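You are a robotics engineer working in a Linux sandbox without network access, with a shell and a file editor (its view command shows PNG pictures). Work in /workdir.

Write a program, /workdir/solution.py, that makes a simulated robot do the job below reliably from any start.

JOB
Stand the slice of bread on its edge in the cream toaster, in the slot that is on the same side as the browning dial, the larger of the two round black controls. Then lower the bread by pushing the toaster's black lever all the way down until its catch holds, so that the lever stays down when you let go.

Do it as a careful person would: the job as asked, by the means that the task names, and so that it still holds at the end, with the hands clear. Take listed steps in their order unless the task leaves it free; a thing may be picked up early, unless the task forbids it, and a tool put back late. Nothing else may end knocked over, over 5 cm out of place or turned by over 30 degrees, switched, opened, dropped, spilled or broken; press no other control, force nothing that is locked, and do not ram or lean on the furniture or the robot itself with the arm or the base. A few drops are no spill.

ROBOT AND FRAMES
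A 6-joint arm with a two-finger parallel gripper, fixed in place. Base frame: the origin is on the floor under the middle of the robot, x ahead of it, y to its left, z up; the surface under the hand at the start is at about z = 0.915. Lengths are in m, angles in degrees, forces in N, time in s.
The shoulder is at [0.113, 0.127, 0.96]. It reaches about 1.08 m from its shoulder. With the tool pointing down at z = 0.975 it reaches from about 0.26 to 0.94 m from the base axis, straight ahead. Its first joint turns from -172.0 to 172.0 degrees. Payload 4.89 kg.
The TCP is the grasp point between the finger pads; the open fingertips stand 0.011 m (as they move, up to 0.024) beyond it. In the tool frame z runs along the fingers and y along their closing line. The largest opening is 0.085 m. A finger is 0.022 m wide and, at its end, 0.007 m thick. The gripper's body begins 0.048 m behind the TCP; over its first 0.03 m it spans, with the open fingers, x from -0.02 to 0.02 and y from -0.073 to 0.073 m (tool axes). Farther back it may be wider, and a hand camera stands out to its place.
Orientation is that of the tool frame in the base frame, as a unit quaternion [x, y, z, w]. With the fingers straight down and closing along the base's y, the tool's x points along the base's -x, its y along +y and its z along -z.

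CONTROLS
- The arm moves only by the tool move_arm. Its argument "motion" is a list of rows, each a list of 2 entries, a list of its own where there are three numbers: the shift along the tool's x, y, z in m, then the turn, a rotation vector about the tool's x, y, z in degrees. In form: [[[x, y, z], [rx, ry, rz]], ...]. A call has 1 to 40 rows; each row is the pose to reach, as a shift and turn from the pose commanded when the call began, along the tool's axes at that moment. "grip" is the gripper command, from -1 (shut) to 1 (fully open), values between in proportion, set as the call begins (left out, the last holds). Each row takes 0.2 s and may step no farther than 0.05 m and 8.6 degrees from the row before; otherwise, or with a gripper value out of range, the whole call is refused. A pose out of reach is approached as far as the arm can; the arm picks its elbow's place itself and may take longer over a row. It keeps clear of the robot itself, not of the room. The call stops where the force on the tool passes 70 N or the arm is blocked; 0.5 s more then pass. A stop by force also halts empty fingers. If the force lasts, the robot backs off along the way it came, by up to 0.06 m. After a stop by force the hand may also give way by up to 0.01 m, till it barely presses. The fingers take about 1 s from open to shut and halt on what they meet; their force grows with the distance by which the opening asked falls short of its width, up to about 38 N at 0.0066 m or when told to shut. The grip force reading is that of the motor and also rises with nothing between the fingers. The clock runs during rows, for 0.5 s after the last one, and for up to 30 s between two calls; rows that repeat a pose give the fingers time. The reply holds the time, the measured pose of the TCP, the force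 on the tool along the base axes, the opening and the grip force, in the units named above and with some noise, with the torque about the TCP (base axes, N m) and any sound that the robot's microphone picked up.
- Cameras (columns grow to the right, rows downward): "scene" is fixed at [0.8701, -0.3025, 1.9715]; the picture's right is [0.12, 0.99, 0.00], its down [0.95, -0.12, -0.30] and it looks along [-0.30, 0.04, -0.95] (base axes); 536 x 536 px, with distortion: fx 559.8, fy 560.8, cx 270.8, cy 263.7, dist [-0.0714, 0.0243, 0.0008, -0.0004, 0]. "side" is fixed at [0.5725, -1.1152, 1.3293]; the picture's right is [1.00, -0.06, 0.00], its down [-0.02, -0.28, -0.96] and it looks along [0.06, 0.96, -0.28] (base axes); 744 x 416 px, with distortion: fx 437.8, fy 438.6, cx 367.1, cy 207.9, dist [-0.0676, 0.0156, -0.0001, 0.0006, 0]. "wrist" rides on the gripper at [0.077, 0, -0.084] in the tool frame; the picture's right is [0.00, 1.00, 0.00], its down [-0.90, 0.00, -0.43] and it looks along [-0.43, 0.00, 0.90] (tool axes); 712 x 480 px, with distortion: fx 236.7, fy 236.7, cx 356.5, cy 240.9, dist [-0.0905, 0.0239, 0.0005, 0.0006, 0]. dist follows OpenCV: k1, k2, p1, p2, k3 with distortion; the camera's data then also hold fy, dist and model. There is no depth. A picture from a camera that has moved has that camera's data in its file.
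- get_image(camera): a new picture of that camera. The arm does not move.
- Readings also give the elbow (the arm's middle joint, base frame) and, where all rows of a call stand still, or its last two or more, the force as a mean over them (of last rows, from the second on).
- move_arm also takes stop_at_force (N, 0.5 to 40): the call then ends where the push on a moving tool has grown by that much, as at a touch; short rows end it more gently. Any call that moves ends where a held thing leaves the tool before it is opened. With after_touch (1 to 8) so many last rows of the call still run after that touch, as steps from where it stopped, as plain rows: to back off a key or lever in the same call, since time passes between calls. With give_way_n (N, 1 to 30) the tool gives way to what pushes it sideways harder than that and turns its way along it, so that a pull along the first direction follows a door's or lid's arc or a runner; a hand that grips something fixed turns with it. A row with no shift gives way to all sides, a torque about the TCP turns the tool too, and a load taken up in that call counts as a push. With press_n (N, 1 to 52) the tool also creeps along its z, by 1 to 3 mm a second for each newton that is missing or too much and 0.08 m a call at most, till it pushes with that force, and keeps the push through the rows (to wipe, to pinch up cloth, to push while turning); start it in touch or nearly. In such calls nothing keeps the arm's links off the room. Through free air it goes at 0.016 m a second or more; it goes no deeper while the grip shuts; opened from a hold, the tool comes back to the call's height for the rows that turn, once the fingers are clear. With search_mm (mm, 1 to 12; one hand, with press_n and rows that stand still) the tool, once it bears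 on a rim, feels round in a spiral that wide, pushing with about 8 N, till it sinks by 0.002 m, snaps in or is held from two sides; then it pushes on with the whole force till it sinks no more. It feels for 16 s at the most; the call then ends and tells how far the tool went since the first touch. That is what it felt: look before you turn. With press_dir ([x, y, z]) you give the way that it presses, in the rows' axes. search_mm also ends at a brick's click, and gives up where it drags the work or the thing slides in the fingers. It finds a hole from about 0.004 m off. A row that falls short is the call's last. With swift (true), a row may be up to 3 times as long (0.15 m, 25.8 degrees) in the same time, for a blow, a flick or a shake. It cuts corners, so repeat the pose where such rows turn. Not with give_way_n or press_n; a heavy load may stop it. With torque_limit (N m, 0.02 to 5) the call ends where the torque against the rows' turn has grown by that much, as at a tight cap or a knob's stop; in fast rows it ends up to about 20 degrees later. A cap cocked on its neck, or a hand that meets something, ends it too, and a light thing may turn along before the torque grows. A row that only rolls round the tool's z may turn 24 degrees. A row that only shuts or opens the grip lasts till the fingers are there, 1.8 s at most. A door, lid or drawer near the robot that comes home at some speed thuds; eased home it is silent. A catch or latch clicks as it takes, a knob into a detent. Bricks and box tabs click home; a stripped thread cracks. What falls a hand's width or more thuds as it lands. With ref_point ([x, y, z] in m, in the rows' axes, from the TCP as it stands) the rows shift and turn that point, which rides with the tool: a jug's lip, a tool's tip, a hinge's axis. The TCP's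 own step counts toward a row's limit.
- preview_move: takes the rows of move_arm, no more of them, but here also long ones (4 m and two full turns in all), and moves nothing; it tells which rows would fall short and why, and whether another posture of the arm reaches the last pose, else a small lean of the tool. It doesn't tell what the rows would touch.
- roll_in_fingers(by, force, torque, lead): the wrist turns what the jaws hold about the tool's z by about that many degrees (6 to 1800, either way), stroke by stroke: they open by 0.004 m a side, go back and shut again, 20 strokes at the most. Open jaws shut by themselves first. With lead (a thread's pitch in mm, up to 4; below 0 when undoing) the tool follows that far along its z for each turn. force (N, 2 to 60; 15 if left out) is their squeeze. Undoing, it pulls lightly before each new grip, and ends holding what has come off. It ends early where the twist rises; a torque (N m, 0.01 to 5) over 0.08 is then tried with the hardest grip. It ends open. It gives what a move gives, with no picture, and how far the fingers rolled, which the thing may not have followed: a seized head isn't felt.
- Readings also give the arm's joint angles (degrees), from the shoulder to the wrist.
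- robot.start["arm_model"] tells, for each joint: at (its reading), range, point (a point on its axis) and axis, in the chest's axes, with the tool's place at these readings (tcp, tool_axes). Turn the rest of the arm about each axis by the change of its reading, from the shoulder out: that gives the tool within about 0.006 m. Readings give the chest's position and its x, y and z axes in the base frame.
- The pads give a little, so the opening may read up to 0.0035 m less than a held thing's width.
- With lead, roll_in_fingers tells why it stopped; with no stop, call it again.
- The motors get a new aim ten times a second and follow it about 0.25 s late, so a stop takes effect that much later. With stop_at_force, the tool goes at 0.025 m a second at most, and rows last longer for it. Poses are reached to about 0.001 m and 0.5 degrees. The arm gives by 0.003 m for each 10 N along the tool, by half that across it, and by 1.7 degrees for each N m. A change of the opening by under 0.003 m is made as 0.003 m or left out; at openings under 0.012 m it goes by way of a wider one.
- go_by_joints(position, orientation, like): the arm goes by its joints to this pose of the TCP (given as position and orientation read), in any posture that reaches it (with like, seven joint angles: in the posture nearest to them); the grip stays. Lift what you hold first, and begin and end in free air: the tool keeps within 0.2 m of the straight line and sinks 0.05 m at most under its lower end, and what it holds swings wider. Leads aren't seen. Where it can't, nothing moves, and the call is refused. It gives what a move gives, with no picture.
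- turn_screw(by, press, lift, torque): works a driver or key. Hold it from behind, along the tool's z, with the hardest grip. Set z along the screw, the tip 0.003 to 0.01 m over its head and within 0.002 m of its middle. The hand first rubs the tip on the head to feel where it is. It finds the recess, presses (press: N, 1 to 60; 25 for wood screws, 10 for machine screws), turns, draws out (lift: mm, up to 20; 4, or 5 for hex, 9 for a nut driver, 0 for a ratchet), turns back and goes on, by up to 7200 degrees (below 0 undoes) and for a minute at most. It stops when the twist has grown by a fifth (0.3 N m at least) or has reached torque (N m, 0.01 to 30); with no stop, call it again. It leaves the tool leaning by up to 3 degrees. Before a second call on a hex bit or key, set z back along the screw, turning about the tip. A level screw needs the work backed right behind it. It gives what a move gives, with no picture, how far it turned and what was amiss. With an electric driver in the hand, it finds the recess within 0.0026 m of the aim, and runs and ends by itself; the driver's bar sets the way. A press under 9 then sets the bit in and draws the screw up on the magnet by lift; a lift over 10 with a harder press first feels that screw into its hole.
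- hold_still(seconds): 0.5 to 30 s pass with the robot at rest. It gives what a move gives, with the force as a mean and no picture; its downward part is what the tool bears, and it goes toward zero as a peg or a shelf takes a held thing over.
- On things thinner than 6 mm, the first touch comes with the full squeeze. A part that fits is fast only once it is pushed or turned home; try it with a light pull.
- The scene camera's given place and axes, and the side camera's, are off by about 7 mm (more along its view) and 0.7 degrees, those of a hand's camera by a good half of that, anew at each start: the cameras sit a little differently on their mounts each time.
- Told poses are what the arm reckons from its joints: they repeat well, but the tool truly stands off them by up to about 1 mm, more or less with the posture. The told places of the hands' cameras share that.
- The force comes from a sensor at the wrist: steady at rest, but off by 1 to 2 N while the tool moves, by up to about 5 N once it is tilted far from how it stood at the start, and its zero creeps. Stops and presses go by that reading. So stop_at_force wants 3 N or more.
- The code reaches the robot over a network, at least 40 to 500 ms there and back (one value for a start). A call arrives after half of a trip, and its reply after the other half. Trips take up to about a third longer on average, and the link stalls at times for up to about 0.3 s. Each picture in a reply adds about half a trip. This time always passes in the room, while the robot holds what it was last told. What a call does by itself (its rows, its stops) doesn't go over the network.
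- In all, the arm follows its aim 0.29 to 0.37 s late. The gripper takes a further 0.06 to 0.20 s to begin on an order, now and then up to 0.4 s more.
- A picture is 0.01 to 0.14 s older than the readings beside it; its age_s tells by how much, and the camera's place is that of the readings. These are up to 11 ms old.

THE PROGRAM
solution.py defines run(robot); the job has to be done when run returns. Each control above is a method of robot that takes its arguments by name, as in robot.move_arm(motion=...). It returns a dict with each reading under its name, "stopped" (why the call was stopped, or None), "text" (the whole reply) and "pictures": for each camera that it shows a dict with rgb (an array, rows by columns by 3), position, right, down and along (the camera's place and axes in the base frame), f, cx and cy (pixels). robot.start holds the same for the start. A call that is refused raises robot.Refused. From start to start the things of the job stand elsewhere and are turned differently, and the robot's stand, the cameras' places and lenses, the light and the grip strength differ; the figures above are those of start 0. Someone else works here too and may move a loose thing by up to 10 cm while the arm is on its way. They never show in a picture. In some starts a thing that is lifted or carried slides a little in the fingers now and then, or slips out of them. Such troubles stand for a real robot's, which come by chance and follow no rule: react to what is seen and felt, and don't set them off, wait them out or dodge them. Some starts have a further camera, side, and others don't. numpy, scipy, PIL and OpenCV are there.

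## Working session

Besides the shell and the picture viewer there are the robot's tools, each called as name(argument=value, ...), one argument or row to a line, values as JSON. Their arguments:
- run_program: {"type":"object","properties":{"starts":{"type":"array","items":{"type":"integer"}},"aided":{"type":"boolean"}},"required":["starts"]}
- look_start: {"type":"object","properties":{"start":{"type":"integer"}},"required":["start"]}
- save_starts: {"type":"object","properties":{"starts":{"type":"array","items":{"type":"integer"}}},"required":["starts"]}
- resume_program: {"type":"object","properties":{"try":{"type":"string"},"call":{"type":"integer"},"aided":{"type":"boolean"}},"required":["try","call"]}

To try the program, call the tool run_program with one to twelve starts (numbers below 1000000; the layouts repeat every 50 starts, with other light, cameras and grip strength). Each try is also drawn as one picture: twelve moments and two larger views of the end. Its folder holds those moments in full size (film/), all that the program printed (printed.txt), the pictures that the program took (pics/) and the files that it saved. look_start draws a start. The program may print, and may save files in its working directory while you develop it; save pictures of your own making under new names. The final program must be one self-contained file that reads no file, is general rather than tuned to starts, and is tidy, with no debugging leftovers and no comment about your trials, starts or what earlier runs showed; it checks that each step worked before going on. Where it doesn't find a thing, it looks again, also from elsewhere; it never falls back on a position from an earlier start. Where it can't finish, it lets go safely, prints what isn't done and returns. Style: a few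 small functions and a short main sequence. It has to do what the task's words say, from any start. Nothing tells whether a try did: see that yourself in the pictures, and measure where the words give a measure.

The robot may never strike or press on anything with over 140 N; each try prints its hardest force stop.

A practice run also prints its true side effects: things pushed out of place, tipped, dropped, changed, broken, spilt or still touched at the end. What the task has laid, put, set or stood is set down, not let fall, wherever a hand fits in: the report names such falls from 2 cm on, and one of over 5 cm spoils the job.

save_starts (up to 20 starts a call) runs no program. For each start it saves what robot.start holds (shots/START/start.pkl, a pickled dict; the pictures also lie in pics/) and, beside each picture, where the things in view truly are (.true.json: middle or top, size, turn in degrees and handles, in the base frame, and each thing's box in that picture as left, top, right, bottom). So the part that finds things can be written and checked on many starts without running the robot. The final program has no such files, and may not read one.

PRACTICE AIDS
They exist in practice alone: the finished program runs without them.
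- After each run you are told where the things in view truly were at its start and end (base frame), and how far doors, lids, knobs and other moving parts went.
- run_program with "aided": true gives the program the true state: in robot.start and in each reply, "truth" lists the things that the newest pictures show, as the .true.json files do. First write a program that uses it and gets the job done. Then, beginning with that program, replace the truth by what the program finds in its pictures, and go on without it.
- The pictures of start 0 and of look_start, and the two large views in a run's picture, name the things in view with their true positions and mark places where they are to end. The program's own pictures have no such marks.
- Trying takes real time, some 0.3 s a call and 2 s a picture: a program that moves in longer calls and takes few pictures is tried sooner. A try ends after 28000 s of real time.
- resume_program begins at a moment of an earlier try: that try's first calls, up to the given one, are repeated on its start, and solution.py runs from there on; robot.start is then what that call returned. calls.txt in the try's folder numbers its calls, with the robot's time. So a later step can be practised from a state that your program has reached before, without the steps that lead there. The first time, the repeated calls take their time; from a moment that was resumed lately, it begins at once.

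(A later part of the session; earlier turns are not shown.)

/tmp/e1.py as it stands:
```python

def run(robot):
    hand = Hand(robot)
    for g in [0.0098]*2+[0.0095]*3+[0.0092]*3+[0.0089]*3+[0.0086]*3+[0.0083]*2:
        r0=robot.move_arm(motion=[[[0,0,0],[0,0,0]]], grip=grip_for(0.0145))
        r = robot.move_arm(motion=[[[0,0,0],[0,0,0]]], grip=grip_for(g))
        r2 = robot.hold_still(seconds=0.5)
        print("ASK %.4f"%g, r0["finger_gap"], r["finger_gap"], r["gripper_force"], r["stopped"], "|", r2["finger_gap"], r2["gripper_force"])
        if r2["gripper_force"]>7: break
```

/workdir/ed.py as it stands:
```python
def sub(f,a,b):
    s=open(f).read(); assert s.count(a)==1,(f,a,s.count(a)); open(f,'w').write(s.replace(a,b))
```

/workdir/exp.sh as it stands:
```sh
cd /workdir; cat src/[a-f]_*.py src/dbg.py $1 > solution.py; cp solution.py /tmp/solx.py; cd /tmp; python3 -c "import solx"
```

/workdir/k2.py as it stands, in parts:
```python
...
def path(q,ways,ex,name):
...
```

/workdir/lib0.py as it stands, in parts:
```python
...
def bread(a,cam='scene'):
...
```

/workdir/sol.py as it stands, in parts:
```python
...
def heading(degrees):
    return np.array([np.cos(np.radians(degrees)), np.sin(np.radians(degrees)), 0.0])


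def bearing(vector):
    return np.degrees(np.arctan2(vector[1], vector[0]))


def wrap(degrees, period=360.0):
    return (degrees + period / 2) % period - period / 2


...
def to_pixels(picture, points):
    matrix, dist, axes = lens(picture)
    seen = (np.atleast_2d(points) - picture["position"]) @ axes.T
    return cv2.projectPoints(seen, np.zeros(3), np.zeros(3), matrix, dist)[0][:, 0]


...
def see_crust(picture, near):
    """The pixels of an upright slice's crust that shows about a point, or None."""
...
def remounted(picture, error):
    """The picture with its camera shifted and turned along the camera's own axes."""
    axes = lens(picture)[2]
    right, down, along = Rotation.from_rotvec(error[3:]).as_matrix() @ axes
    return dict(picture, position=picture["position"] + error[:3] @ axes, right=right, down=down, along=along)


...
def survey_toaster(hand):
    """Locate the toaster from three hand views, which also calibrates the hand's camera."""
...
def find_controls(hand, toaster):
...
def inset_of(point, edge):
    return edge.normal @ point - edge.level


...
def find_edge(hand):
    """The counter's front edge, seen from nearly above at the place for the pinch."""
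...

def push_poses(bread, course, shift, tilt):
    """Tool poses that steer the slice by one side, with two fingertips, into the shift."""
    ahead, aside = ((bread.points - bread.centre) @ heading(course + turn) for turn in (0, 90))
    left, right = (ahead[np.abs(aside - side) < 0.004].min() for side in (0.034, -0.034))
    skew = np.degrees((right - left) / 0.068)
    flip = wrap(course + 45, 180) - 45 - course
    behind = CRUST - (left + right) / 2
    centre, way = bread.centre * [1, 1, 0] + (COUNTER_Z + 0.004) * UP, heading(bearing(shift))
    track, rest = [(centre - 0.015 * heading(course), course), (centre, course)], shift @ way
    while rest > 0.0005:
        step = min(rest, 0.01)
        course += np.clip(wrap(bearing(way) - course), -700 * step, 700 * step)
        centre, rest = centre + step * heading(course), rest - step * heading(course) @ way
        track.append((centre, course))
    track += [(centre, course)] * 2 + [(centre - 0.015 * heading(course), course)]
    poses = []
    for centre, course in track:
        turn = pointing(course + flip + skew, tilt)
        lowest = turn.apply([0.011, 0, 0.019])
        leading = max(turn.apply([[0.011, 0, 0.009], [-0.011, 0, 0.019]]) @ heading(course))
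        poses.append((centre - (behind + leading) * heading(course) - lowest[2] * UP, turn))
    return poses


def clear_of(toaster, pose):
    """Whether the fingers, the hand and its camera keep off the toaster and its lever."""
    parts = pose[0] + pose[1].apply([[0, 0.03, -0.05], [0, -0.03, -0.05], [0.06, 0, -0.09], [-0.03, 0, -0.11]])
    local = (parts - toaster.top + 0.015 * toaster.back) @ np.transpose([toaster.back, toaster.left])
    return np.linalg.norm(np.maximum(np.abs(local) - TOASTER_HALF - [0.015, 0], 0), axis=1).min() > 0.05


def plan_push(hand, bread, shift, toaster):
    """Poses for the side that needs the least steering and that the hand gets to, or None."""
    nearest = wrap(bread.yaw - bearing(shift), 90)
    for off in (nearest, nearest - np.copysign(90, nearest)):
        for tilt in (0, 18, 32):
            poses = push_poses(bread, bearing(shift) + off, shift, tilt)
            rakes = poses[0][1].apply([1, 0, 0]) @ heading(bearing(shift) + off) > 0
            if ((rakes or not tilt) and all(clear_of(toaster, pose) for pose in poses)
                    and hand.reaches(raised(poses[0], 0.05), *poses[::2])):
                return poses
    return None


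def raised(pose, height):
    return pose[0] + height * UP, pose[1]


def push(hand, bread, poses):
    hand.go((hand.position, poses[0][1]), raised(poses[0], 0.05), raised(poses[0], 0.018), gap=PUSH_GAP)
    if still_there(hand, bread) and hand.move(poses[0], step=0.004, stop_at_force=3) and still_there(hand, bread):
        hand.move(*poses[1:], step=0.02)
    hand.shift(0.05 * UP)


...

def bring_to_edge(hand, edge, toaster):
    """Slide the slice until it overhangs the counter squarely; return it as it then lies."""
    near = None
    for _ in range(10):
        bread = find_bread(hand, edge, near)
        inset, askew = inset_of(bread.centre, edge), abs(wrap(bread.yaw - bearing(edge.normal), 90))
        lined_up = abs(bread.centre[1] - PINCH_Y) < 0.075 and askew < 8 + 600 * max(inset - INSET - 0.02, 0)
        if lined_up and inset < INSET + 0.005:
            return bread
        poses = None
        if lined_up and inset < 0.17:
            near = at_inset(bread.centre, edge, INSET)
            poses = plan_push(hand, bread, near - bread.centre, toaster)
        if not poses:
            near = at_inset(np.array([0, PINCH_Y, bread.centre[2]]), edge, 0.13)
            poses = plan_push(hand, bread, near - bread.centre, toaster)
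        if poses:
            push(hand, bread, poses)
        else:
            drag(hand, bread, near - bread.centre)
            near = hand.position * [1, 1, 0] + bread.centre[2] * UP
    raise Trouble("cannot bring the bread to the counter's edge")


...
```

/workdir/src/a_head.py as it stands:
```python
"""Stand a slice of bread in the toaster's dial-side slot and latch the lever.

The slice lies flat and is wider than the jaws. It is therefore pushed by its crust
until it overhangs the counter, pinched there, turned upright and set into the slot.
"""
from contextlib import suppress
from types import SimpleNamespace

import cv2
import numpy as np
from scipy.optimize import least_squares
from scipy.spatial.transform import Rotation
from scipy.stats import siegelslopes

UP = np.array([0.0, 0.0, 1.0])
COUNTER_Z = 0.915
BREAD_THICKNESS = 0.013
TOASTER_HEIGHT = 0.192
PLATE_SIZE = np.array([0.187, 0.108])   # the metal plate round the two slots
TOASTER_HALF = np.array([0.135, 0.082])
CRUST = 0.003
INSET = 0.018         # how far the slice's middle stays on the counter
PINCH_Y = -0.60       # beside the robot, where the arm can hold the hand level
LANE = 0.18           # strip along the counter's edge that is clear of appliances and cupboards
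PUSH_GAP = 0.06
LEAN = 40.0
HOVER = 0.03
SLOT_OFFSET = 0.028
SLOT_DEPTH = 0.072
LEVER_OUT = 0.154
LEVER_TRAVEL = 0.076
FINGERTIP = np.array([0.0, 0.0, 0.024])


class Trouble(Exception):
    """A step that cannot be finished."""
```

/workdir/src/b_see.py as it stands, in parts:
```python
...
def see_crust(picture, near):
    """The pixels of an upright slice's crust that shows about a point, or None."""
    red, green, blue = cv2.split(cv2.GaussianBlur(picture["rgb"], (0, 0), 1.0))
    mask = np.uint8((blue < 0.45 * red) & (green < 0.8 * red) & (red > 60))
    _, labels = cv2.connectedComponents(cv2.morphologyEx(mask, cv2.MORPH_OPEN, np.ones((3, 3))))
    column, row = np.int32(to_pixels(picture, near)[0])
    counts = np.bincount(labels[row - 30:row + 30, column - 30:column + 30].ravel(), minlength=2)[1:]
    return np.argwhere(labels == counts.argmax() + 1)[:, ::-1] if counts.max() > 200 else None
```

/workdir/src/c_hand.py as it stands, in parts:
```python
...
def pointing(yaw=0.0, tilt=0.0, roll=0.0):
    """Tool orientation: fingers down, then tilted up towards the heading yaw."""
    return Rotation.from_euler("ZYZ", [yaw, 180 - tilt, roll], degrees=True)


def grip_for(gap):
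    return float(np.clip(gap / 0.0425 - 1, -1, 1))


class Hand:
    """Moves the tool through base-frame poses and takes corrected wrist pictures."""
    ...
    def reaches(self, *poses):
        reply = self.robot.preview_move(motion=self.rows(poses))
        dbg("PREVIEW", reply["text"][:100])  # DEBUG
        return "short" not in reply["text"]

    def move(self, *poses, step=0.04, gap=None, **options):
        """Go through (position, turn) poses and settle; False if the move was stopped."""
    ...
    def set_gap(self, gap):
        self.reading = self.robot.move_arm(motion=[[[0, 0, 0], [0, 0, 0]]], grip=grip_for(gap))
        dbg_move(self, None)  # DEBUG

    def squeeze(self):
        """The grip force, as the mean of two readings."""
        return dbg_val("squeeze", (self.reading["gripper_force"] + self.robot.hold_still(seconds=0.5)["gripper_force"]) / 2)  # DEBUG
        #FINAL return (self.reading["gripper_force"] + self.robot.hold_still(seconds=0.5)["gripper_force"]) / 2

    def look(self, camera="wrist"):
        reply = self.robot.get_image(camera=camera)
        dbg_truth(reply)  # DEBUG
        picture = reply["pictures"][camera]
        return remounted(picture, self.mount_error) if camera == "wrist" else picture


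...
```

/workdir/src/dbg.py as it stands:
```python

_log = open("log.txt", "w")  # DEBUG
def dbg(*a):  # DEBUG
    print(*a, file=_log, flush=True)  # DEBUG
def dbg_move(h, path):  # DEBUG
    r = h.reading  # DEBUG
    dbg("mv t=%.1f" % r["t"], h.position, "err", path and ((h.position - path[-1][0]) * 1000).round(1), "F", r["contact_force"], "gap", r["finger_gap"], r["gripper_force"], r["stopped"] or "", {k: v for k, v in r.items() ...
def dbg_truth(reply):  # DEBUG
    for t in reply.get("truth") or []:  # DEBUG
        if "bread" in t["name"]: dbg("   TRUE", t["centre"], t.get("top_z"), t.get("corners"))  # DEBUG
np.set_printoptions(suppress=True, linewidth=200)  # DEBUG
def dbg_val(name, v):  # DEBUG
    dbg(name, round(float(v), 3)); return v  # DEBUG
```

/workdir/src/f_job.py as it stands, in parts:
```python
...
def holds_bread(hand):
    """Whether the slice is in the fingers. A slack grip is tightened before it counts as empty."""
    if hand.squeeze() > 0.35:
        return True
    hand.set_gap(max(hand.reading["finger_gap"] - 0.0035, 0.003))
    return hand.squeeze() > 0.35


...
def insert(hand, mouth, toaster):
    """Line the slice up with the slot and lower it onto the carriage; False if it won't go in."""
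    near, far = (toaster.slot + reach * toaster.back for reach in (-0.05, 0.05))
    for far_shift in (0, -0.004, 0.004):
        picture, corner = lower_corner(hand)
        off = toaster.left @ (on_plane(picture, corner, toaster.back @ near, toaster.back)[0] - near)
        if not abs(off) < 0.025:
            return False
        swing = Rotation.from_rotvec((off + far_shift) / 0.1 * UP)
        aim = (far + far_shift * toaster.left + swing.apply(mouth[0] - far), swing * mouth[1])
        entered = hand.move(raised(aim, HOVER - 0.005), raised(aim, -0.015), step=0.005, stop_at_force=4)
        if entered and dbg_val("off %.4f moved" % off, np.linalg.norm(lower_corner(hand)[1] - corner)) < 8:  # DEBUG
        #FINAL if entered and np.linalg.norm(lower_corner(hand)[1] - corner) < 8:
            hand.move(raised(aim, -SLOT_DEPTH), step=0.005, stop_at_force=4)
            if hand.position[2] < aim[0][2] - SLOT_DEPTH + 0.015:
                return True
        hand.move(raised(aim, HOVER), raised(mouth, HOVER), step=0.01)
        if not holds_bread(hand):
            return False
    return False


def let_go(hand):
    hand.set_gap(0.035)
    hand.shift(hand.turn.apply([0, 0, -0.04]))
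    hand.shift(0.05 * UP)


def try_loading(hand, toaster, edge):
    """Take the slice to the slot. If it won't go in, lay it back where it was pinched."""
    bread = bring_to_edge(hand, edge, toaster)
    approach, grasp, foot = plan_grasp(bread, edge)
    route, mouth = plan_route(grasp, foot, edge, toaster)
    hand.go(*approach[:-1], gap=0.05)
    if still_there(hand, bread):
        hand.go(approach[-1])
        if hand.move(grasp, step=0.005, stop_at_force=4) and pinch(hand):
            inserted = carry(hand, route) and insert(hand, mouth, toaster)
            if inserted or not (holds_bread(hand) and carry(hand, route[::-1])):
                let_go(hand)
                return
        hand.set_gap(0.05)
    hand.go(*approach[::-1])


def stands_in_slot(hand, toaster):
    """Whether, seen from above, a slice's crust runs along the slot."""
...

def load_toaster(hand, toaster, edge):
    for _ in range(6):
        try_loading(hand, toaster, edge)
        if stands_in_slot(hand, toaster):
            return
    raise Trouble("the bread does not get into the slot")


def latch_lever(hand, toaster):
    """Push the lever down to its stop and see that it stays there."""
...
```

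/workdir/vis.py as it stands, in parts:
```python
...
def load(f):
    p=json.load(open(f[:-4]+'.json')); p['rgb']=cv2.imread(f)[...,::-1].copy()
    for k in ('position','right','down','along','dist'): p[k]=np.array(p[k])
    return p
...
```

```bash
cd /workdir && cat > mkfault.py <<'E'
import pickle,sys
faults=eval(sys.argv[1])
table={tuple(round(v,2) for v in pickle.load(open(f'shots/{n}/start.pkl','rb'))['position']):f for n,f in faults.items()}
open('/tmp/e1.py','w').write('''
TABLE=%r
_run,_carry,_insert,_plan=run,carry,insert,plan_push
def run(robot):
    global carry,insert,plan_push
    kind,arg=TABLE[min(TABLE,key=lambda k:np.linalg.norm(np.array(k)-robot.start["position"]))]
    print("FAULT",kind,arg)
    def bad_carry(hand,route):
        global carry
        carry=_carry
        i=int(arg); last=(route[i][0]+(arg-i)*(route[min(i+1,len(route)-1)][0]-route[i][0]),route[i][1])
        hand.move(*route[:i+1],last,step=0.03)
        hand.set_gap(0.02); hand.robot.hold_still(seconds=1); hand.set_gap(0.009)
        hand.look(); hand.look("scene")
        return holds_bread(hand) and _carry(hand,route)
    def bad_insert(hand,mouth,toaster):
        global insert
        insert=_insert
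        t=SimpleNamespace(**vars(toaster)); d=np.array(arg); t.slot=t.slot+d
        hand.move(raised((mouth[0]+d,mouth[1]),HOVER))
        return _insert(hand,(mouth[0]+d,mouth[1]),t)
    count=[0]
    def bad_plan(*a):
        count[0]+=1
        return None if count[0]<=arg else _plan(*a)
    if kind=="drop": carry=bad_carry
    if kind=="aim": insert=bad_insert
    if kind=="drag": plan_push=bad_plan
    _run(robot)
'''%table)
E
python3 mkfault.py '{0:("aim",(0,0.012,0)),1:("drop",11),2:("drop",19),3:("drop",20),4:("drop",20.5),5:("drop",21),16:("drag",1)}' && sh exp.sh /tmp/e1.py
```

```text
(no output)
```

run_program(
  starts=[0,1,2,3,4,5,16],
  aided=true,
)

```text
start 0: the program ran to its end; ended at 178 s after 100 calls; force stops 0; side effects: none; picture: runs/022_start0/film.png
truly, at the start (base frame, m): slice of bread middle [0.664, -0.519, 0.922]; right toaster slot top [0.817, -0.288, 1.035], turned 0.0 degrees; toaster lever middle [0.786, -0.26, 1.041], slid to -0.0 (shut 0.0, open 0.076)
truly, at the end (base frame, m): slice of bread middle [0.819, -0.282, 1.009]; right toaster slot top [0.817, -0.288, 0.96], turned 0.0 degrees; toaster lever middle [0.786, -0.26, 0.966], slid to 0.0754 (shut 0.0, open 0.076); toaster browning dial middle [0.677, -0.29, 0.953], turned to 100.0 degrees (shut 0.0, open 250.0); toaster cancel button middle [0.68, -0.23, 0.953], slid to -0.0 (shut 0.0, open 0.002); kitchen scale tare button middle [0.676, -0.123, 0.934], slid to -0.0 (shut 0.0, open 0.002); toaster middle [0.817, -0.26, 1.01], turned -90.0 degrees; kitchen scale middle [0.76, -0.065, 0.924], turned -88.0 degrees; kettle switch middle [0.713, 0.128, 0.953], turned to 0.0 degrees (shut 0.0, open 14.0)
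truly, parts that move: toaster lever slides from 0 (shut) to 76 (open) mm: -0 at the start, -0 to 75.7 on the way, 75.4 at the end; toaster browning dial turns from 0 (shut) to 250 (open) degrees: 100 at the start, 100 to 100 on the way, 100 at the end; kitchen scale tare button slides from 0 (shut) to 2 (open) mm: -0 at the start, -0 to -0 on the way, -0 at the end; dial turns from 0 (shut) to 355 (open) degrees: 0 at the start, 0 to 0 on the way, 0 at the end; kettle lid turns from 0 (shut) to 82 (open) degrees: -0 at the start, -0 to -0 on the way, -0 at the end; toaster cancel button slides from 0 (shut) to 2 (open) mm: -0 at the start, -0 to -0 on the way, -0 at the end; kettle switch turns from 0 (shut) to 14 (open) degrees: 0 at the start, 0 to 0 on the way, 0 at the end; dishwasher heat dry button slides from 0 (shut) to 2 (open) mm: -0 at the start, -0 to -0 on the way, -0 at the end
FAULT aim (0, 0.012, 0)
Done: the bread stands in the dial-side slot and the lever is latched.

start 1: the program ran to its end; ended at 122 s after 77 calls; force stops 0; side effects: none; picture: runs/022_start1/film.png
truly, at the start (base frame, m): slice of bread middle [0.625, -0.485, 0.922]; right toaster slot top [0.817, -0.288, 1.035], turned 0.0 degrees; toaster lever middle [0.786, -0.26, 1.041], slid to -0.0 (shut 0.0, open 0.076)
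truly, at the end (base frame, m): slice of bread middle [0.816, -0.284, 1.014]; toaster lever middle [0.786, -0.26, 0.966], slid to 0.0754 (shut 0.0, open 0.076); toaster browning dial middle [0.677, -0.29, 0.953], turned to 100.0 degrees (shut 0.0, open 250.0); toaster cancel button middle [0.68, -0.23, 0.953], slid to -0.0 (shut 0.0, open 0.002); kitchen scale tare button middle [0.676, -0.123, 0.934], slid to -0.0 (shut 0.0, open 0.002); toaster middle [0.817, -0.26, 1.01], turned -90.0 degrees; kitchen scale middle [0.76, -0.065, 0.924], turned -88.0 degrees; left top drawer middle [0.653, -0.021, 0.79], slid to 0.0 (shut 0.0, open 0.48); kettle switch middle [0.713, 0.128, 0.953], turned to 0.0 degrees (shut 0.0, open 14.0)
truly, parts that move: toaster lever slides from 0 (shut) to 76 (open) mm: -0 at the start, -0 to 75.8 on the way, 75.4 at the end; toaster browning dial turns from 0 (shut) to 250 (open) degrees: 100 at the start, 100 to 100 on the way, 100 at the end; kitchen scale tare button slides from 0 (shut) to 2 (open) mm: -0 at the start, -0 to -0 on the way, -0 at the end; dial turns from 0 (shut) to 355 (open) degrees: 0 at the start, 0 to 0 on the way, 0 at the end; toaster cancel button slides from 0 (shut) to 2 (open) mm: -0 at the start, -0 to -0 on the way, -0 at the end; left top drawer slides from 0 (shut) to 480 (open) mm: 0 at the start, 0 to 0 on the way, 0 at the end; kettle switch turns from 0 (shut) to 14 (open) degrees: 0 at the start, 0 to 0 on the way, 0 at the end; dishwasher door turns from 0 (shut) to 89 (open) degrees: -0 at the start, -0 to -0 on the way, -0 at the end
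FAULT drop 11
Done: the bread stands in the dial-side slot and the lever is latched.

start 2: the program ran to its end; ended at 229 s after 110 calls; force stops 0; side effects: none; picture: runs/022_start2/film.png
truly, at the start (base frame, m): slice of bread middle [0.569, -0.422, 0.922]; right toaster slot top [0.867, -0.288, 1.035], turned 0.0 degrees; toaster lever middle [0.836, -0.26, 1.041], slid to -0.0 (shut 0.0, open 0.076)
truly, at the end (base frame, m): slice of bread middle [0.869, -0.282, 1.009]; toaster lever middle [0.836, -0.26, 0.966], slid to 0.0754 (shut 0.0, open 0.076); toaster browning dial middle [0.726, -0.29, 0.953], turned to 100.0 degrees (shut 0.0, open 250.0); toaster cancel button middle [0.73, -0.23, 0.953], slid to -0.0 (shut 0.0, open 0.002); kitchen scale tare button middle [0.726, -0.123, 0.934], slid to -0.0 (shut 0.0, open 0.002); toaster middle [0.867, -0.26, 1.01], turned -90.0 degrees; kitchen scale middle [0.81, -0.065, 0.924], turned -88.0 degrees; left top drawer middle [0.703, -0.021, 0.79], slid to 0.0 (shut 0.0, open 0.48); kettle switch middle [0.763, 0.127, 0.953], turned to 0.0 degrees (shut 0.0, open 14.0)
truly, parts that move: toaster lever slides from 0 (shut) to 76 (open) mm: -0 at the start, -0 to 75.8 on the way, 75.4 at the end; toaster cancel button slides from 0 (shut) to 2 (open) mm: -0 at the start, -0 to -0 on the way, -0 at the end; toaster browning dial turns from 0 (shut) to 250 (open) degrees: 100 at the start, 100 to 100 on the way, 100 at the end; kitchen scale tare button slides from 0 (shut) to 2 (open) mm: -0 at the start, -0 to -0 on the way, -0 at the end; dial turns from 0 (shut) to 355 (open) degrees: 0 at the start, 0 to 0 on the way, 0 at the end; left top drawer slides from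 0 (shut) to 480 (open) mm: 0 at the start, 0 to 0 on the way, 0 at the end; kettle switch turns from 0 (shut) to 14 (open) degrees: 0 at the start, 0 to 0 on the way, 0 at the end; dishwasher door turns from 0 (shut) to 89 (open) degrees: -0 at the start, -0 to -0 on the way, -0 at the end
FAULT drop 19
Done: the bread stands in the dial-side slot and the lever is latched.

start 3: the program ran to its end; ended at 214 s after 110 calls; force stops 0; side effects: none; picture: runs/022_start3/film.png
truly, at the start (base frame, m): slice of bread middle [0.684, -0.507, 0.922]; right toaster slot top [0.867, -0.238, 1.035], turned 0.0 degrees; toaster lever middle [0.836, -0.21, 1.041], slid to -0.0 (shut 0.0, open 0.076)
truly, at the end (base frame, m): slice of bread middle [0.865, -0.237, 1.014]; toaster lever middle [0.836, -0.21, 0.966], slid to 0.0754 (shut 0.0, open 0.076); toaster browning dial middle [0.727, -0.24, 0.953], turned to 100.0 degrees (shut 0.0, open 250.0); toaster cancel button middle [0.73, -0.18, 0.953], slid to -0.0 (shut 0.0, open 0.002); kitchen scale tare button middle [0.726, -0.073, 0.934], slid to -0.0 (shut 0.0, open 0.002); toaster middle [0.867, -0.21, 1.01], turned -90.0 degrees; kitchen scale middle [0.81, -0.015, 0.924], turned -88.0 degrees; left top drawer middle [0.703, 0.029, 0.79], slid to 0.0 (shut 0.0, open 0.48); kettle switch middle [0.763, 0.178, 0.953], turned to 0.0 degrees (shut 0.0, open 14.0)
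truly, parts that move: toaster lever slides from 0 (shut) to 76 (open) mm: -0 at the start, -0 to 75.7 on the way, 75.4 at the end; toaster browning dial turns from 0 (shut) to 250 (open) degrees: 100 at the start, 100 to 100 on the way, 100 at the end; toaster cancel button slides from 0 (shut) to 2 (open) mm: -0 at the start, -0 to -0 on the way, -0 at the end; kitchen scale tare button slides from 0 (shut) to 2 (open) mm: -0 at the start, -0 to -0 on the way, -0 at the end; dial turns from 0 (shut) to 355 (open) degrees: 0 at the start, 0 to 0 on the way, 0 at the end; left top drawer slides from 0 (shut) to 480 (open) mm: 0 at the start, 0 to 0 on the way, 0 at the end; kettle switch turns from 0 (shut) to 14 (open) degrees: 0 at the start, 0 to 0 on the way, 0 at the end; cracker box flap turns from 0 (shut) to 190 (open) degrees: -0 at the start, -0 to -0 on the way, -0 at the end
FAULT drop 20
Done: the bread stands in the dial-side slot and the lever is latched.

start 4: the program ran to its end; ended at 240 s after 117 calls; force stops 0; side effects: none; picture: runs/022_start4/film.png
truly, at the start (base frame, m): slice of bread middle [0.697, -0.499, 0.922]; right toaster slot top [0.817, -0.238, 1.035], turned 0.0 degrees; toaster lever middle [0.786, -0.21, 1.041], slid to -0.0 (shut 0.0, open 0.076)
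truly, at the end (base frame, m): slice of bread middle [0.817, -0.233, 1.015]; toaster lever middle [0.786, -0.21, 0.966], slid to 0.0754 (shut 0.0, open 0.076); toaster browning dial middle [0.676, -0.24, 0.953], turned to 100.0 degrees (shut 0.0, open 250.0); toaster cancel button middle [0.68, -0.18, 0.953], slid to -0.0 (shut 0.0, open 0.002); kitchen scale tare button middle [0.676, -0.073, 0.934], slid to -0.0 (shut 0.0, open 0.002); toaster middle [0.817, -0.21, 1.01], turned -90.0 degrees; kitchen scale middle [0.76, -0.015, 0.924], turned -88.0 degrees; kettle switch middle [0.713, 0.177, 0.953], turned to 0.0 degrees (shut 0.0, open 14.0)
truly, parts that move: toaster lever slides from 0 (shut) to 76 (open) mm: -0 at the start, -0 to 75.7 on the way, 75.4 at the end; toaster browning dial turns from 0 (shut) to 250 (open) degrees: 100 at the start, 100 to 100 on the way, 100 at the end; kitchen scale tare button slides from 0 (shut) to 2 (open) mm: -0 at the start, -0 to -0 on the way, -0 at the end; dial turns from 0 (shut) to 355 (open) degrees: 0 at the start, 0 to 0 on the way, 0 at the end; toaster cancel button slides from 0 (shut) to 2 (open) mm: -0 at the start, -0 to -0 on the way, -0 at the end; kettle switch turns from 0 (shut) to 14 (open) degrees: 0 at the start, 0 to 0 on the way, 0 at the end; dishwasher heat dry button slides from 0 (shut) to 2 (open) mm: -0 at the start, -0 to -0 on the way, -0 at the end; dishwasher normal button slides from 0 (shut) to 2 (open) mm: -0 at the start, -0 to -0 on the way, -0 at the end
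FAULT drop 20.5
Done: the bread stands in the dial-side slot and the lever is latched.

start 5: the program ran to its end; ended at 125 s after 77 calls; force stops 0; side effects: none; picture: runs/022_start5/film.png
truly, at the start (base frame, m): slice of bread middle [0.586, -0.41, 0.922]; right toaster slot top [0.867, -0.288, 1.035], turned 0.0 degrees; toaster lever middle [0.836, -0.26, 1.041], slid to -0.0 (shut 0.0, open 0.076); kettle lid middle [0.861, 0.179, 1.13], turned to -0.0 degrees (shut 0.0, open 82.0); kettle switch middle [0.763, 0.127, 0.953], turned to 0.0 degrees (shut 0.0, open 14.0)
truly, at the end (base frame, m): slice of bread middle [0.866, -0.284, 1.014]; toaster lever middle [0.836, -0.26, 0.966], slid to 0.0754 (shut 0.0, open 0.076); toaster browning dial middle [0.726, -0.29, 0.953], turned to 100.0 degrees (shut 0.0, open 250.0); toaster cancel button middle [0.73, -0.23, 0.953], slid to -0.0 (shut 0.0, open 0.002); kitchen scale tare button middle [0.726, -0.123, 0.934], slid to -0.0 (shut 0.0, open 0.002); toaster middle [0.867, -0.26, 1.01], turned -90.0 degrees; kitchen scale middle [0.81, -0.065, 0.924], turned -88.0 degrees; left top drawer middle [0.703, -0.021, 0.79], slid to 0.0 (shut 0.0, open 0.48); kettle switch middle [0.763, 0.127, 0.953], turned to 0.0 degrees (shut 0.0, open 14.0)
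truly, parts that move: toaster lever slides from 0 (shut) to 76 (open) mm: -0 at the start, -0 to 75.8 on the way, 75.4 at the end; kettle lid turns from 0 (shut) to 82 (open) degrees: -0 at the start, -0 to -0 on the way, -0 at the end; kettle switch turns from 0 (shut) to 14 (open) degrees: 0 at the start, 0 to 0 on the way, 0 at the end; toaster browning dial turns from 0 (shut) to 250 (open) degrees: 100 at the start, 100 to 100 on the way, 100 at the end; toaster cancel button slides from 0 (shut) to 2 (open) mm: -0 at the start, -0 to -0 on the way, -0 at the end; kitchen scale tare button slides from 0 (shut) to 2 (open) mm: -0 at the start, -0 to -0 on the way, -0 at the end; dial turns from 0 (shut) to 355 (open) degrees: 0 at the start, 0 to 0 on the way, 0 at the end; left top drawer slides from 0 (shut) to 480 (open) mm: 0 at the start, 0 to 0 on the way, 0 at the end
FAULT drop 21
Done: the bread stands in the dial-side slot and the lever is latched.

start 16: the program ran to its end; ended at 137 s after 72 calls; force stops 0; side effects: none; picture: runs/022_start16/film.png
truly, at the start (base frame, m): slice of bread middle [0.807, -0.588, 0.922]; right toaster slot top [0.917, -0.338, 1.035], turned 0.0 degrees; toaster lever middle [0.886, -0.31, 1.041], slid to -0.0 (shut 0.0, open 0.076)
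truly, at the end (base frame, m): slice of bread middle [0.912, -0.332, 1.009]; toaster lever middle [0.886, -0.31, 0.966], slid to 0.0754 (shut 0.0, open 0.076); toaster browning dial middle [0.777, -0.34, 0.953], turned to 100.0 degrees (shut 0.0, open 250.0); toaster cancel button middle [0.78, -0.28, 0.953], slid to -0.0 (shut 0.0, open 0.002); kitchen scale tare button middle [0.776, -0.173, 0.934], slid to -0.0 (shut 0.0, open 0.002); toaster middle [0.917, -0.31, 1.01], turned -90.0 degrees; kitchen scale middle [0.86, -0.115, 0.924], turned -88.0 degrees; left top drawer middle [0.753, -0.071, 0.79], slid to 0.0 (shut 0.0, open 0.48); kettle switch middle [0.813, 0.078, 0.953], turned to 0.0 degrees (shut 0.0, open 14.0)
truly, parts that move: toaster lever slides from 0 (shut) to 76 (open) mm: -0 at the start, -0 to 75.7 on the way, 75.4 at the end; toaster cancel button slides from 0 (shut) to 2 (open) mm: -0 at the start, -0 to -0 on the way, -0 at the end; toaster browning dial turns from 0 (shut) to 250 (open) degrees: 100 at the start, 100 to 100 on the way, 100 at the end; kitchen scale tare button slides from 0 (shut) to 2 (open) mm: -0 at the start, -0 to -0 on the way, -0 at the end; dial turns from 0 (shut) to 355 (open) degrees: 0 at the start, 0 to 0 on the way, 0 at the end; kettle lid turns from 0 (shut) to 82 (open) degrees: -0 at the start, -0 to -0 on the way, -0 at the end; left top drawer slides from 0 (shut) to 480 (open) mm: 0 at the start, 0 to 0 on the way, 0 at the end; kettle switch turns from 0 (shut) to 14 (open) degrees: 0 at the start, 0 to 0 on the way, 0 at the end
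FAULT drag 1
Done: the bread stands in the dial-side slot and the lever is latched.
```

```bash
cd /workdir && python3 summ.py 022; for s in 0 1 2 3 4 16; do echo -n "$s: "; grep TRUE runs/022_start$s/log.txt | sed 's/\].*/]/; s/ *TRUE //; s/ //g' | uniq | tr '\n' ' '; echo; done; grep -h PREVIEW runs/022_start*/log.txt | cut -c1-70 | sort | uniq -c
```

```text
start0 fit 4.3 sq 1.5 sq 1.15 [  8. -54.] n/f 7.5 11.5  n/f 12.5 12.0 off -0.0061 moved 69.844 sq 1.45 [  8. -55.] n/f 9.0 13.5  n/f 11.5 10.0 off -0.0039 moved 67.018 sq 1.15 [  9. -54.] n/f 9.0 13.5  n/f 11.5 13.0 off -0.0035 moved 23.199 sq 1.2 sq 1.05 sq 1.15 sq 1.2 sq 0.95 [  7. -55.] n/f -3.0 1.5  n/f 1.0 1.0 off -0.0040 moved 0.906 [0.12  0.021 0.011]
start1 fit 4.5 THERE 43 7784 sq 2.15 sq 1.9 sq 1.5 [  6. -60.] n/f -7.5 -3.5  n/f 2.0 -1.5 off -0.0084 moved 0.791 [0.117 0.03  0.016]
start2 fit 4.8 sq 2.45 sq 0.1 sq 0.0 sq 0.0 sq 0.15 sq 1.65 sq 1.2 [  9. -56.] n/f -2.0 3.5  n/f 0.0 2.5 off -0.0023 moved 0.39 [0.12  0.02  0.011]
start3 fit 4.1 sq 1.4 sq 0.05 sq 0.0 sq 0.0 sq 0.05 sq 2.05 sq 1.45 [  9. -57.] n/f -2.5 0.0  n/f -1.0 0.5 off -0.0016 moved 1.28 [0.118 0.015 0.001]
start4 fit 4.3 sq 2.4 sq 0.05 sq 0.0 sq 0.05 sq 0.05 sq 2.65 STOP@194.9 sq 1.7 sq 1.95 [  7. -56.] n/f -5.5 2.5  n/f -1.5 0.5 off -0.0054 moved 1.003 [0.128 0.026 0.014]
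start5 fit 4.0 sq 2.1 [   8. -158.] n/f 0.0 2.5 [   8. -158.] n/f 0.0 2.5 sq 0.05 sq 0.05 sq 0.05 sq 0.1 [0.121 0.017 0.001]
start16 fit 1.9 sq 1.45 sq 0.35 sq 12.4 [  8. -54.] n/f -1.5 3.0  n/f 0.0 2.0 off -0.0020 moved 1.367 [0.118 0.02  0.011]
0: [0.664,-0.519,0.922] [0.513,-0.592,0.922] [0.405,-0.6,0.921] [0.816,-0.278,1.19] [0.817,-0.276,1.143] [0.816,-0.277,1.189] [0.816,-0.277,1.143] [0.817,-0.277,1.189] [0.817,-0.276,1.144] [0.405,-0.601,0.921] [0.816,-0.289,1.19] [0.816,-0.287,1.145] [0.819,-0.281,1.085] [0.819,-0.282,1.009] 
1: [0.625,-0.485,0.922] [0.477,-0.555,0.922] [0.516,-0.597,0.922] [0.407,-0.614,0.921] [0.485,-0.613,0.96] [0.817,-0.294,1.186] [0.816,-0.288,1.141] [0.816,-0.281,1.089] [0.816,-0.284,1.014] 
2: [0.569,-0.422,0.922] [0.562,-0.594,0.922] [0.456,-0.596,0.921] [0.605,-0.22,0.922] [0.562,-0.596,0.922] [0.454,-0.597,0.921] [0.868,-0.287,1.189] [0.867,-0.287,1.144] [0.869,-0.282,1.085] [0.869,-0.282,1.009] 
3: [0.684,-0.507,0.922] [0.568,-0.602,0.922] [0.456,-0.615,0.921] [0.601,-0.148,0.922] [0.565,-0.601,0.922] [0.457,-0.602,0.921] [0.867,-0.239,1.192] [0.867,-0.238,1.147] [0.866,-0.238,1.09] [0.865,-0.237,1.014] 
4: [0.697,-0.499,0.922] [0.514,-0.598,0.922] [0.403,-0.605,0.92] [0.553,-0.32,0.922] [0.536,-0.436,0.922] [0.512,-0.595,0.922] [0.403,-0.595,0.92] [0.817,-0.239,1.191] [0.818,-0.237,1.146] [0.817,-0.231,1.09] [0.817,-0.233,1.015] 
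16: [0.807,-0.588,0.922] [0.693,-0.596,0.922] [0.617,-0.587,0.922] [0.504,-0.588,0.921] [0.916,-0.338,1.19] [0.915,-0.337,1.144] [0.912,-0.332,1.085] [0.912,-0.332,1.009] 
     22 PREVIEW every row is in reach
      1 PREVIEW would fall short: row 1, 2, 3, 4 (row 1: joint 3 at its end (1
```

```bash
cd /workdir && cat > /tmp/t.py <<'E'
import sys,glob; sys.path.insert(0,'/workdir')
from sol import *
from vis import load
for d in sorted(glob.glob('runs/019_*')+glob.glob('runs/020_*')+glob.glob('runs/021_*')):
    fit=np.array([l for l in open(d+'/log.txt') if l.startswith('FIT')][0].split('[')[1].split(']')[0].split(),float)
    fs=sorted(glob.glob(d+'/pics/*wrist.png'))
    p=remounted(load(fs[-5 if '021' in d else -7]),fit[6:]); out=[]
    for line in ([[x,0.028,0] for x in np.linspace(0,.06,7)],[[x,0.061,0] for x in np.linspace(0,.06,7)],[[x,-0.061,0] for x in np.linspace(0,.06,7)],[[.101,y,0] for y in np.linspace(0,.04,7)]):
        c,r=np.int32(to_pixels(p,fit[:3]+np.array(line))).T
        out.append(int(np.median(p['rgb'][r,c,2])))
    print(d[14:],out,end='; ')
E
python3 /tmp/t.py
```

```text
16 [1, 139, 136, 122]; 2 [1, 172, 174, 155]; 7 [1, 133, 140, 115]; 0 [0, 110, 123, 94]; 1 [0, 101, 111, 86]; 10 [0, 128, 133, 116]; 11 [3, 154, 142, 135]; 3 [1, 131, 130, 118]; 4 [1, 155, 155, 139]; 5 [0, 151, 152, 130]; 6 [1, 147, 140, 132]; 8 [2, 164, 173, 145]; 9 [0, 123, 123, 101]; 11 [1, 157, 143, 140]; 12 [1, 134, 137, 117]; 13 [0, 163, 147, 146]; 14 [1, 135, 138, 121]; 15 [1, 146, 129, 132]; 17 [1, 157, 164, 142]; 20 [1, 157, 155, 145]; 23 [0, 128, 123, 114]; 
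```

```bash
cd /workdir && python3 - <<'E'
from ed import sub
s=open('src/a_head.py').read()
a=s.index('UP = '); b=s.index('\n\nclass Trouble')
s=s[:a]+'''UP = np.array([0.0, 0.0, 1.0])
FINGERTIP = np.array([0.0, 0.0, 0.024])  # the shut fingers' end in the tool frame
COUNTER_Z = 0.915

BREAD_THICKNESS = 0.013
CRUST = 0.003
TOASTER_HEIGHT = 0.192
TOASTER_HALF = np.array([0.135, 0.082])
PLATE_SIZE = np.array([0.187, 0.108])    # the metal plate round the two slots
SLOT_OFFSET = 0.028    # from the toaster's middle to either slot
SLOT_DEPTH = 0.072     # from the toaster's top to the raised carriage
LEVER_OUT = 0.154      # from the toaster's middle to the lever's handle
LEVER_TRAVEL = 0.076

PINCH_Y = -0.60        # beside the robot, where the arm can hold the hand level
LANE = 0.18            # strip along the counter's edge that is clear of appliances and cupboards
INSET = 0.018          # how far the slice's middle stays on the counter
LEAN = 40.0            # angle between the fingers and the held slice's upright
HOVER = 0.03           # room under the carried slice
'''+s[b:]
open('src/a_head.py','w').write(s)

open('src/b_see.py','a').write('''
def toaster_in_place(picture, toaster):
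    """Whether the pale rim and the dark free slot show where they were surveyed."""
    back, left, free = toaster.back, toaster.left, toaster.top - toaster.slot
    spots = [0.03 * back + 0.062 * left, 0.03 * back - 0.062 * left, 0.103 * back + free, 0.06 * back + free]
    columns, rows = np.int32(np.round(to_pixels(picture, toaster.top + spots))).T
    *rim, slot = picture["rgb"][rows, columns, 2].astype(float)
    return min(rim) > 0.45 * max(rim) > slot + 10

''')

s=open('src/e_push.py').read()
a=s.index('def push_poses'); b=s.index('def clear_of')
s=s[:a]+'''def push_track(bread, course, shift):
    """The slice's middles and courses as it is steered from the course into the shift's direction."""
    centre, way = bread.centre, heading(bearing(shift))
    track, rest = [(centre, course)], shift @ way
    while rest > 0.0005:
        step = min(rest, 0.01)
        course += np.clip(wrap(bearing(way) - course), -700 * step, 700 * step)
        centre, rest = centre + step * heading(course), rest - step * heading(course) @ way
        track.append((centre, course))
    return track


def push_poses(bread, track, tilt):
    """Tool poses that set two fingertips behind the crust, follow the track and back off."""
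    course = track[0][1]
    ahead, aside = ((bread.points - bread.centre) @ heading(course + turn) for turn in (0, 90))
    left, right = (ahead[np.abs(aside - side) < 0.004].min() for side in (0.034, -0.034))
    twist = wrap(course + 45, 180) - 45 - course + np.degrees((right - left) / 0.068)
    behind = CRUST - (left + right) / 2
    first, last = ((centre - 0.015 * heading(course), course) for centre, course in (track[0], track[-1]))
    poses = []
    for centre, course in [first, *track, track[-1], track[-1], last]:
        turn = pointing(course + twist, tilt)
        leading = max(turn.apply([[0.011, 0, 0.009], [-0.011, 0, 0.019]]) @ heading(course))
        height = COUNTER_Z + 0.004 - turn.apply([0.011, 0, 0.019])[2]
        poses.append((centre * [1, 1, 0] - (behind + leading) * heading(course) + height * UP, turn))
    return poses


'''+s[b:]
a=s.index('def plan_push'); b=s.index('def push(')
s=s[:a]+'''def plan_push(hand, bread, goal, toaster, edge):
    """Poses for the side that needs the least steering and that the hand gets to, or None."""
    shift = goal - bread.centre
    nearest = wrap(bread.yaw - bearing(shift), 90)
    for course in bearing(shift) + nearest - np.array([0, np.copysign(90, nearest)]):
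        track = push_track(bread, course, shift)
        insets = [inset_of(centre, edge) for centre, _ in track]
        if min(insets) < min(insets[0], INSET) - 0.004:
            continue
        for tilt in (0, 18, 32):
            poses = push_poses(bread, track, tilt)
            rakes = poses[0][1].apply([1, 0, 0]) @ heading(course) > 0
            if ((rakes or not tilt) and all(clear_of(toaster, pose) for pose in poses)
                    and hand.reaches(raised(poses[0], 0.05), *poses[::3])):
                return poses
    return None


'''+s[b:]
s=s.replace('plan_push(hand, bread, near - bread.centre, toaster)','plan_push(hand, bread, near, toaster, edge)').replace('gap=PUSH_GAP','gap=0.06')
s=s.replace('def bring_to_edge(hand, edge, toaster)','def bring_to_edge(hand, toaster, edge)')
s=s.replace('def push(hand, bread, poses):\n','def push(hand, bread, poses):\n    """Lower the fingers behind the slice and push, unless it has been moved meanwhile."""\n')
open('src/e_push.py','w').write(s)
sub('src/c_hand.py','def grip_for','def raised(pose, height):\n    return pose[0] + height * UP, pose[1]\n\n\ndef grip_for')
f='src/f_job.py'
sub(f,'bring_to_edge(hand, edge, toaster)','bring_to_edge(hand, toaster, edge)')
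s=open(f).read().replace('squeeze() > 0.35','squeeze() > 0.25'); open(f,'w').write(s)
sub(f,'if not abs(off) < 0.025:','if not (abs(off) < 0.025 and toaster_in_place(picture, toaster)):')
sub(f,'''def let_go(hand):
    hand.set_gap(0.035)''','''def let_go(hand):
    """Open the fingers enough to free the slice, then draw the hand back and up."""
    hand.set_gap(max(hand.reading["finger_gap"], 0.035))''')
sub(f,'''def load_toaster(hand, toaster, edge):
    for _ in range(6):
        try_loading(hand, toaster, edge)
        if stands_in_slot(hand, toaster):
            return
''','''def load_toaster(hand):
    """Stand the slice in the dial-side slot, measuring everything anew for each attempt."""
    for _ in range(6):
        toaster = survey_toaster(hand)
        toaster.slot = toaster.top + find_controls(hand, toaster).dial_side * SLOT_OFFSET * toaster.left
        try_loading(hand, toaster, find_edge(hand))
        if stands_in_slot(hand, toaster):
            return toaster
''')
s=open(f).read(); s=s[:s.index('def run')]+'''def run(robot):
    hand = Hand(robot)
    undone = "the bread is not in its slot and the lever is not down"
    try:
        toaster = load_toaster(hand)
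        undone = "the lever is not latched"
        latch_lever(hand, toaster)
        print("Done: the bread stands in the dial-side slot and the lever is latched.")
    except (Trouble, robot.Refused) as trouble:
        print(f"Not done: {undone} ({trouble}).")
    with suppress(robot.Refused):
        let_go(hand)
'''
open(f,'w').write(s)
E
sh build.sh; cat > /tmp/t.py <<'E'
import sys,glob; sys.path.insert(0,'/workdir')
from sol import *
from vis import load
D=[(0,0),(.003,0),(-.003,0),(.006,0),(-.006,0),(0,.003),(0,-.003),(0,.005),(0,-.005),(.03,0),(-.03,0),(0,.015),(0,-.015),(.08,.05)]
tot=np.zeros(len(D),int); R=[]
for d in sorted(glob.glob('runs/019_*')+glob.glob('runs/020_*')+glob.glob('runs/021_*')):
    fit=np.array([l for l in open(d+'/log.txt') if l.startswith('FIT')][0].split('[')[1].split(']')[0].split(),float)
    fs=sorted(glob.glob(d+'/pics/*wrist.png'))
    p=remounted(load(fs[-5 if '021' in d else -7]),fit[6:])
    for i,e in enumerate(D):
        top=fit[:3]+[*e,0]
        tot[i]+=toaster_in_place(p,SimpleNamespace(top=top,slot=top-[0,.028,0],back=heading(fit[3]),left=heading(fit[3]+90)))
    c=see_crust(p,fit[:3]+[0,-.028,.09]); col=p['rgb'][c[:,1],c[:,0]].astype(float)
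    cc,rr=np.int32(to_pixels(p,fit[:3]+[0.03,-.062,0]))[0]; rim=p['rgb'][rr,cc].astype(float)
    R.append([np.median(col[:,2]/col[:,0]),np.median(col[:,1]/col[:,0]),rim[2]/rim[0],rim[1]/rim[0]])
print(dict(zip(D,tot.tolist()))); print(np.min(R,0).round(2),np.max(R,0).round(2))
E
python3 /tmp/t.py
```

```text
{(0, 0): 21, (0.003, 0): 21, (-0.003, 0): 21, (0.006, 0): 21, (-0.006, 0): 21, (0, 0.003): 21, (0, -0.003): 21, (0, 0.005): 19, (0, -0.005): 21, (0.03, 0): 0, (-0.03, 0): 0, (0, 0.015): 0, (0, -0.015): 0, (0.08, 0.05): 0}
[0.17 0.52 0.58 0.81] [0.28 0.68 0.84 0.99]
```

```bash
cd /workdir && sed -i 's/mask = np.uint8((blue < 0.45 \* red)/mask = np.uint8((blue < 0.42 * red)/' src/b_see.py && cat > final.sh <<'E'
cd /workdir; cat src/[a-f]_*.py | grep -v "# DEBUG" | sed 's/#FINAL //' | python3 -c "
import sys,re
s=sys.stdin.read(); s=re.sub(r'\n{4,}','\n\n\n',s); sys.stdout.write(s.rstrip()+'\n')" > solution.py; cp solution.py /tmp/solx.py; cd /tmp; python3 -c "import solx"
E
sh final.sh; wc solution.py; awk 'length>120' solution.py; python3 -m pyflakes solution.py 2>&1 | head; grep -n "dbg\|truth\|open(" solution.py; cp solution.py final_v1.py
```

```text
  659  3668 30200 solution.py
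python3.13: No module named pyflakes
```

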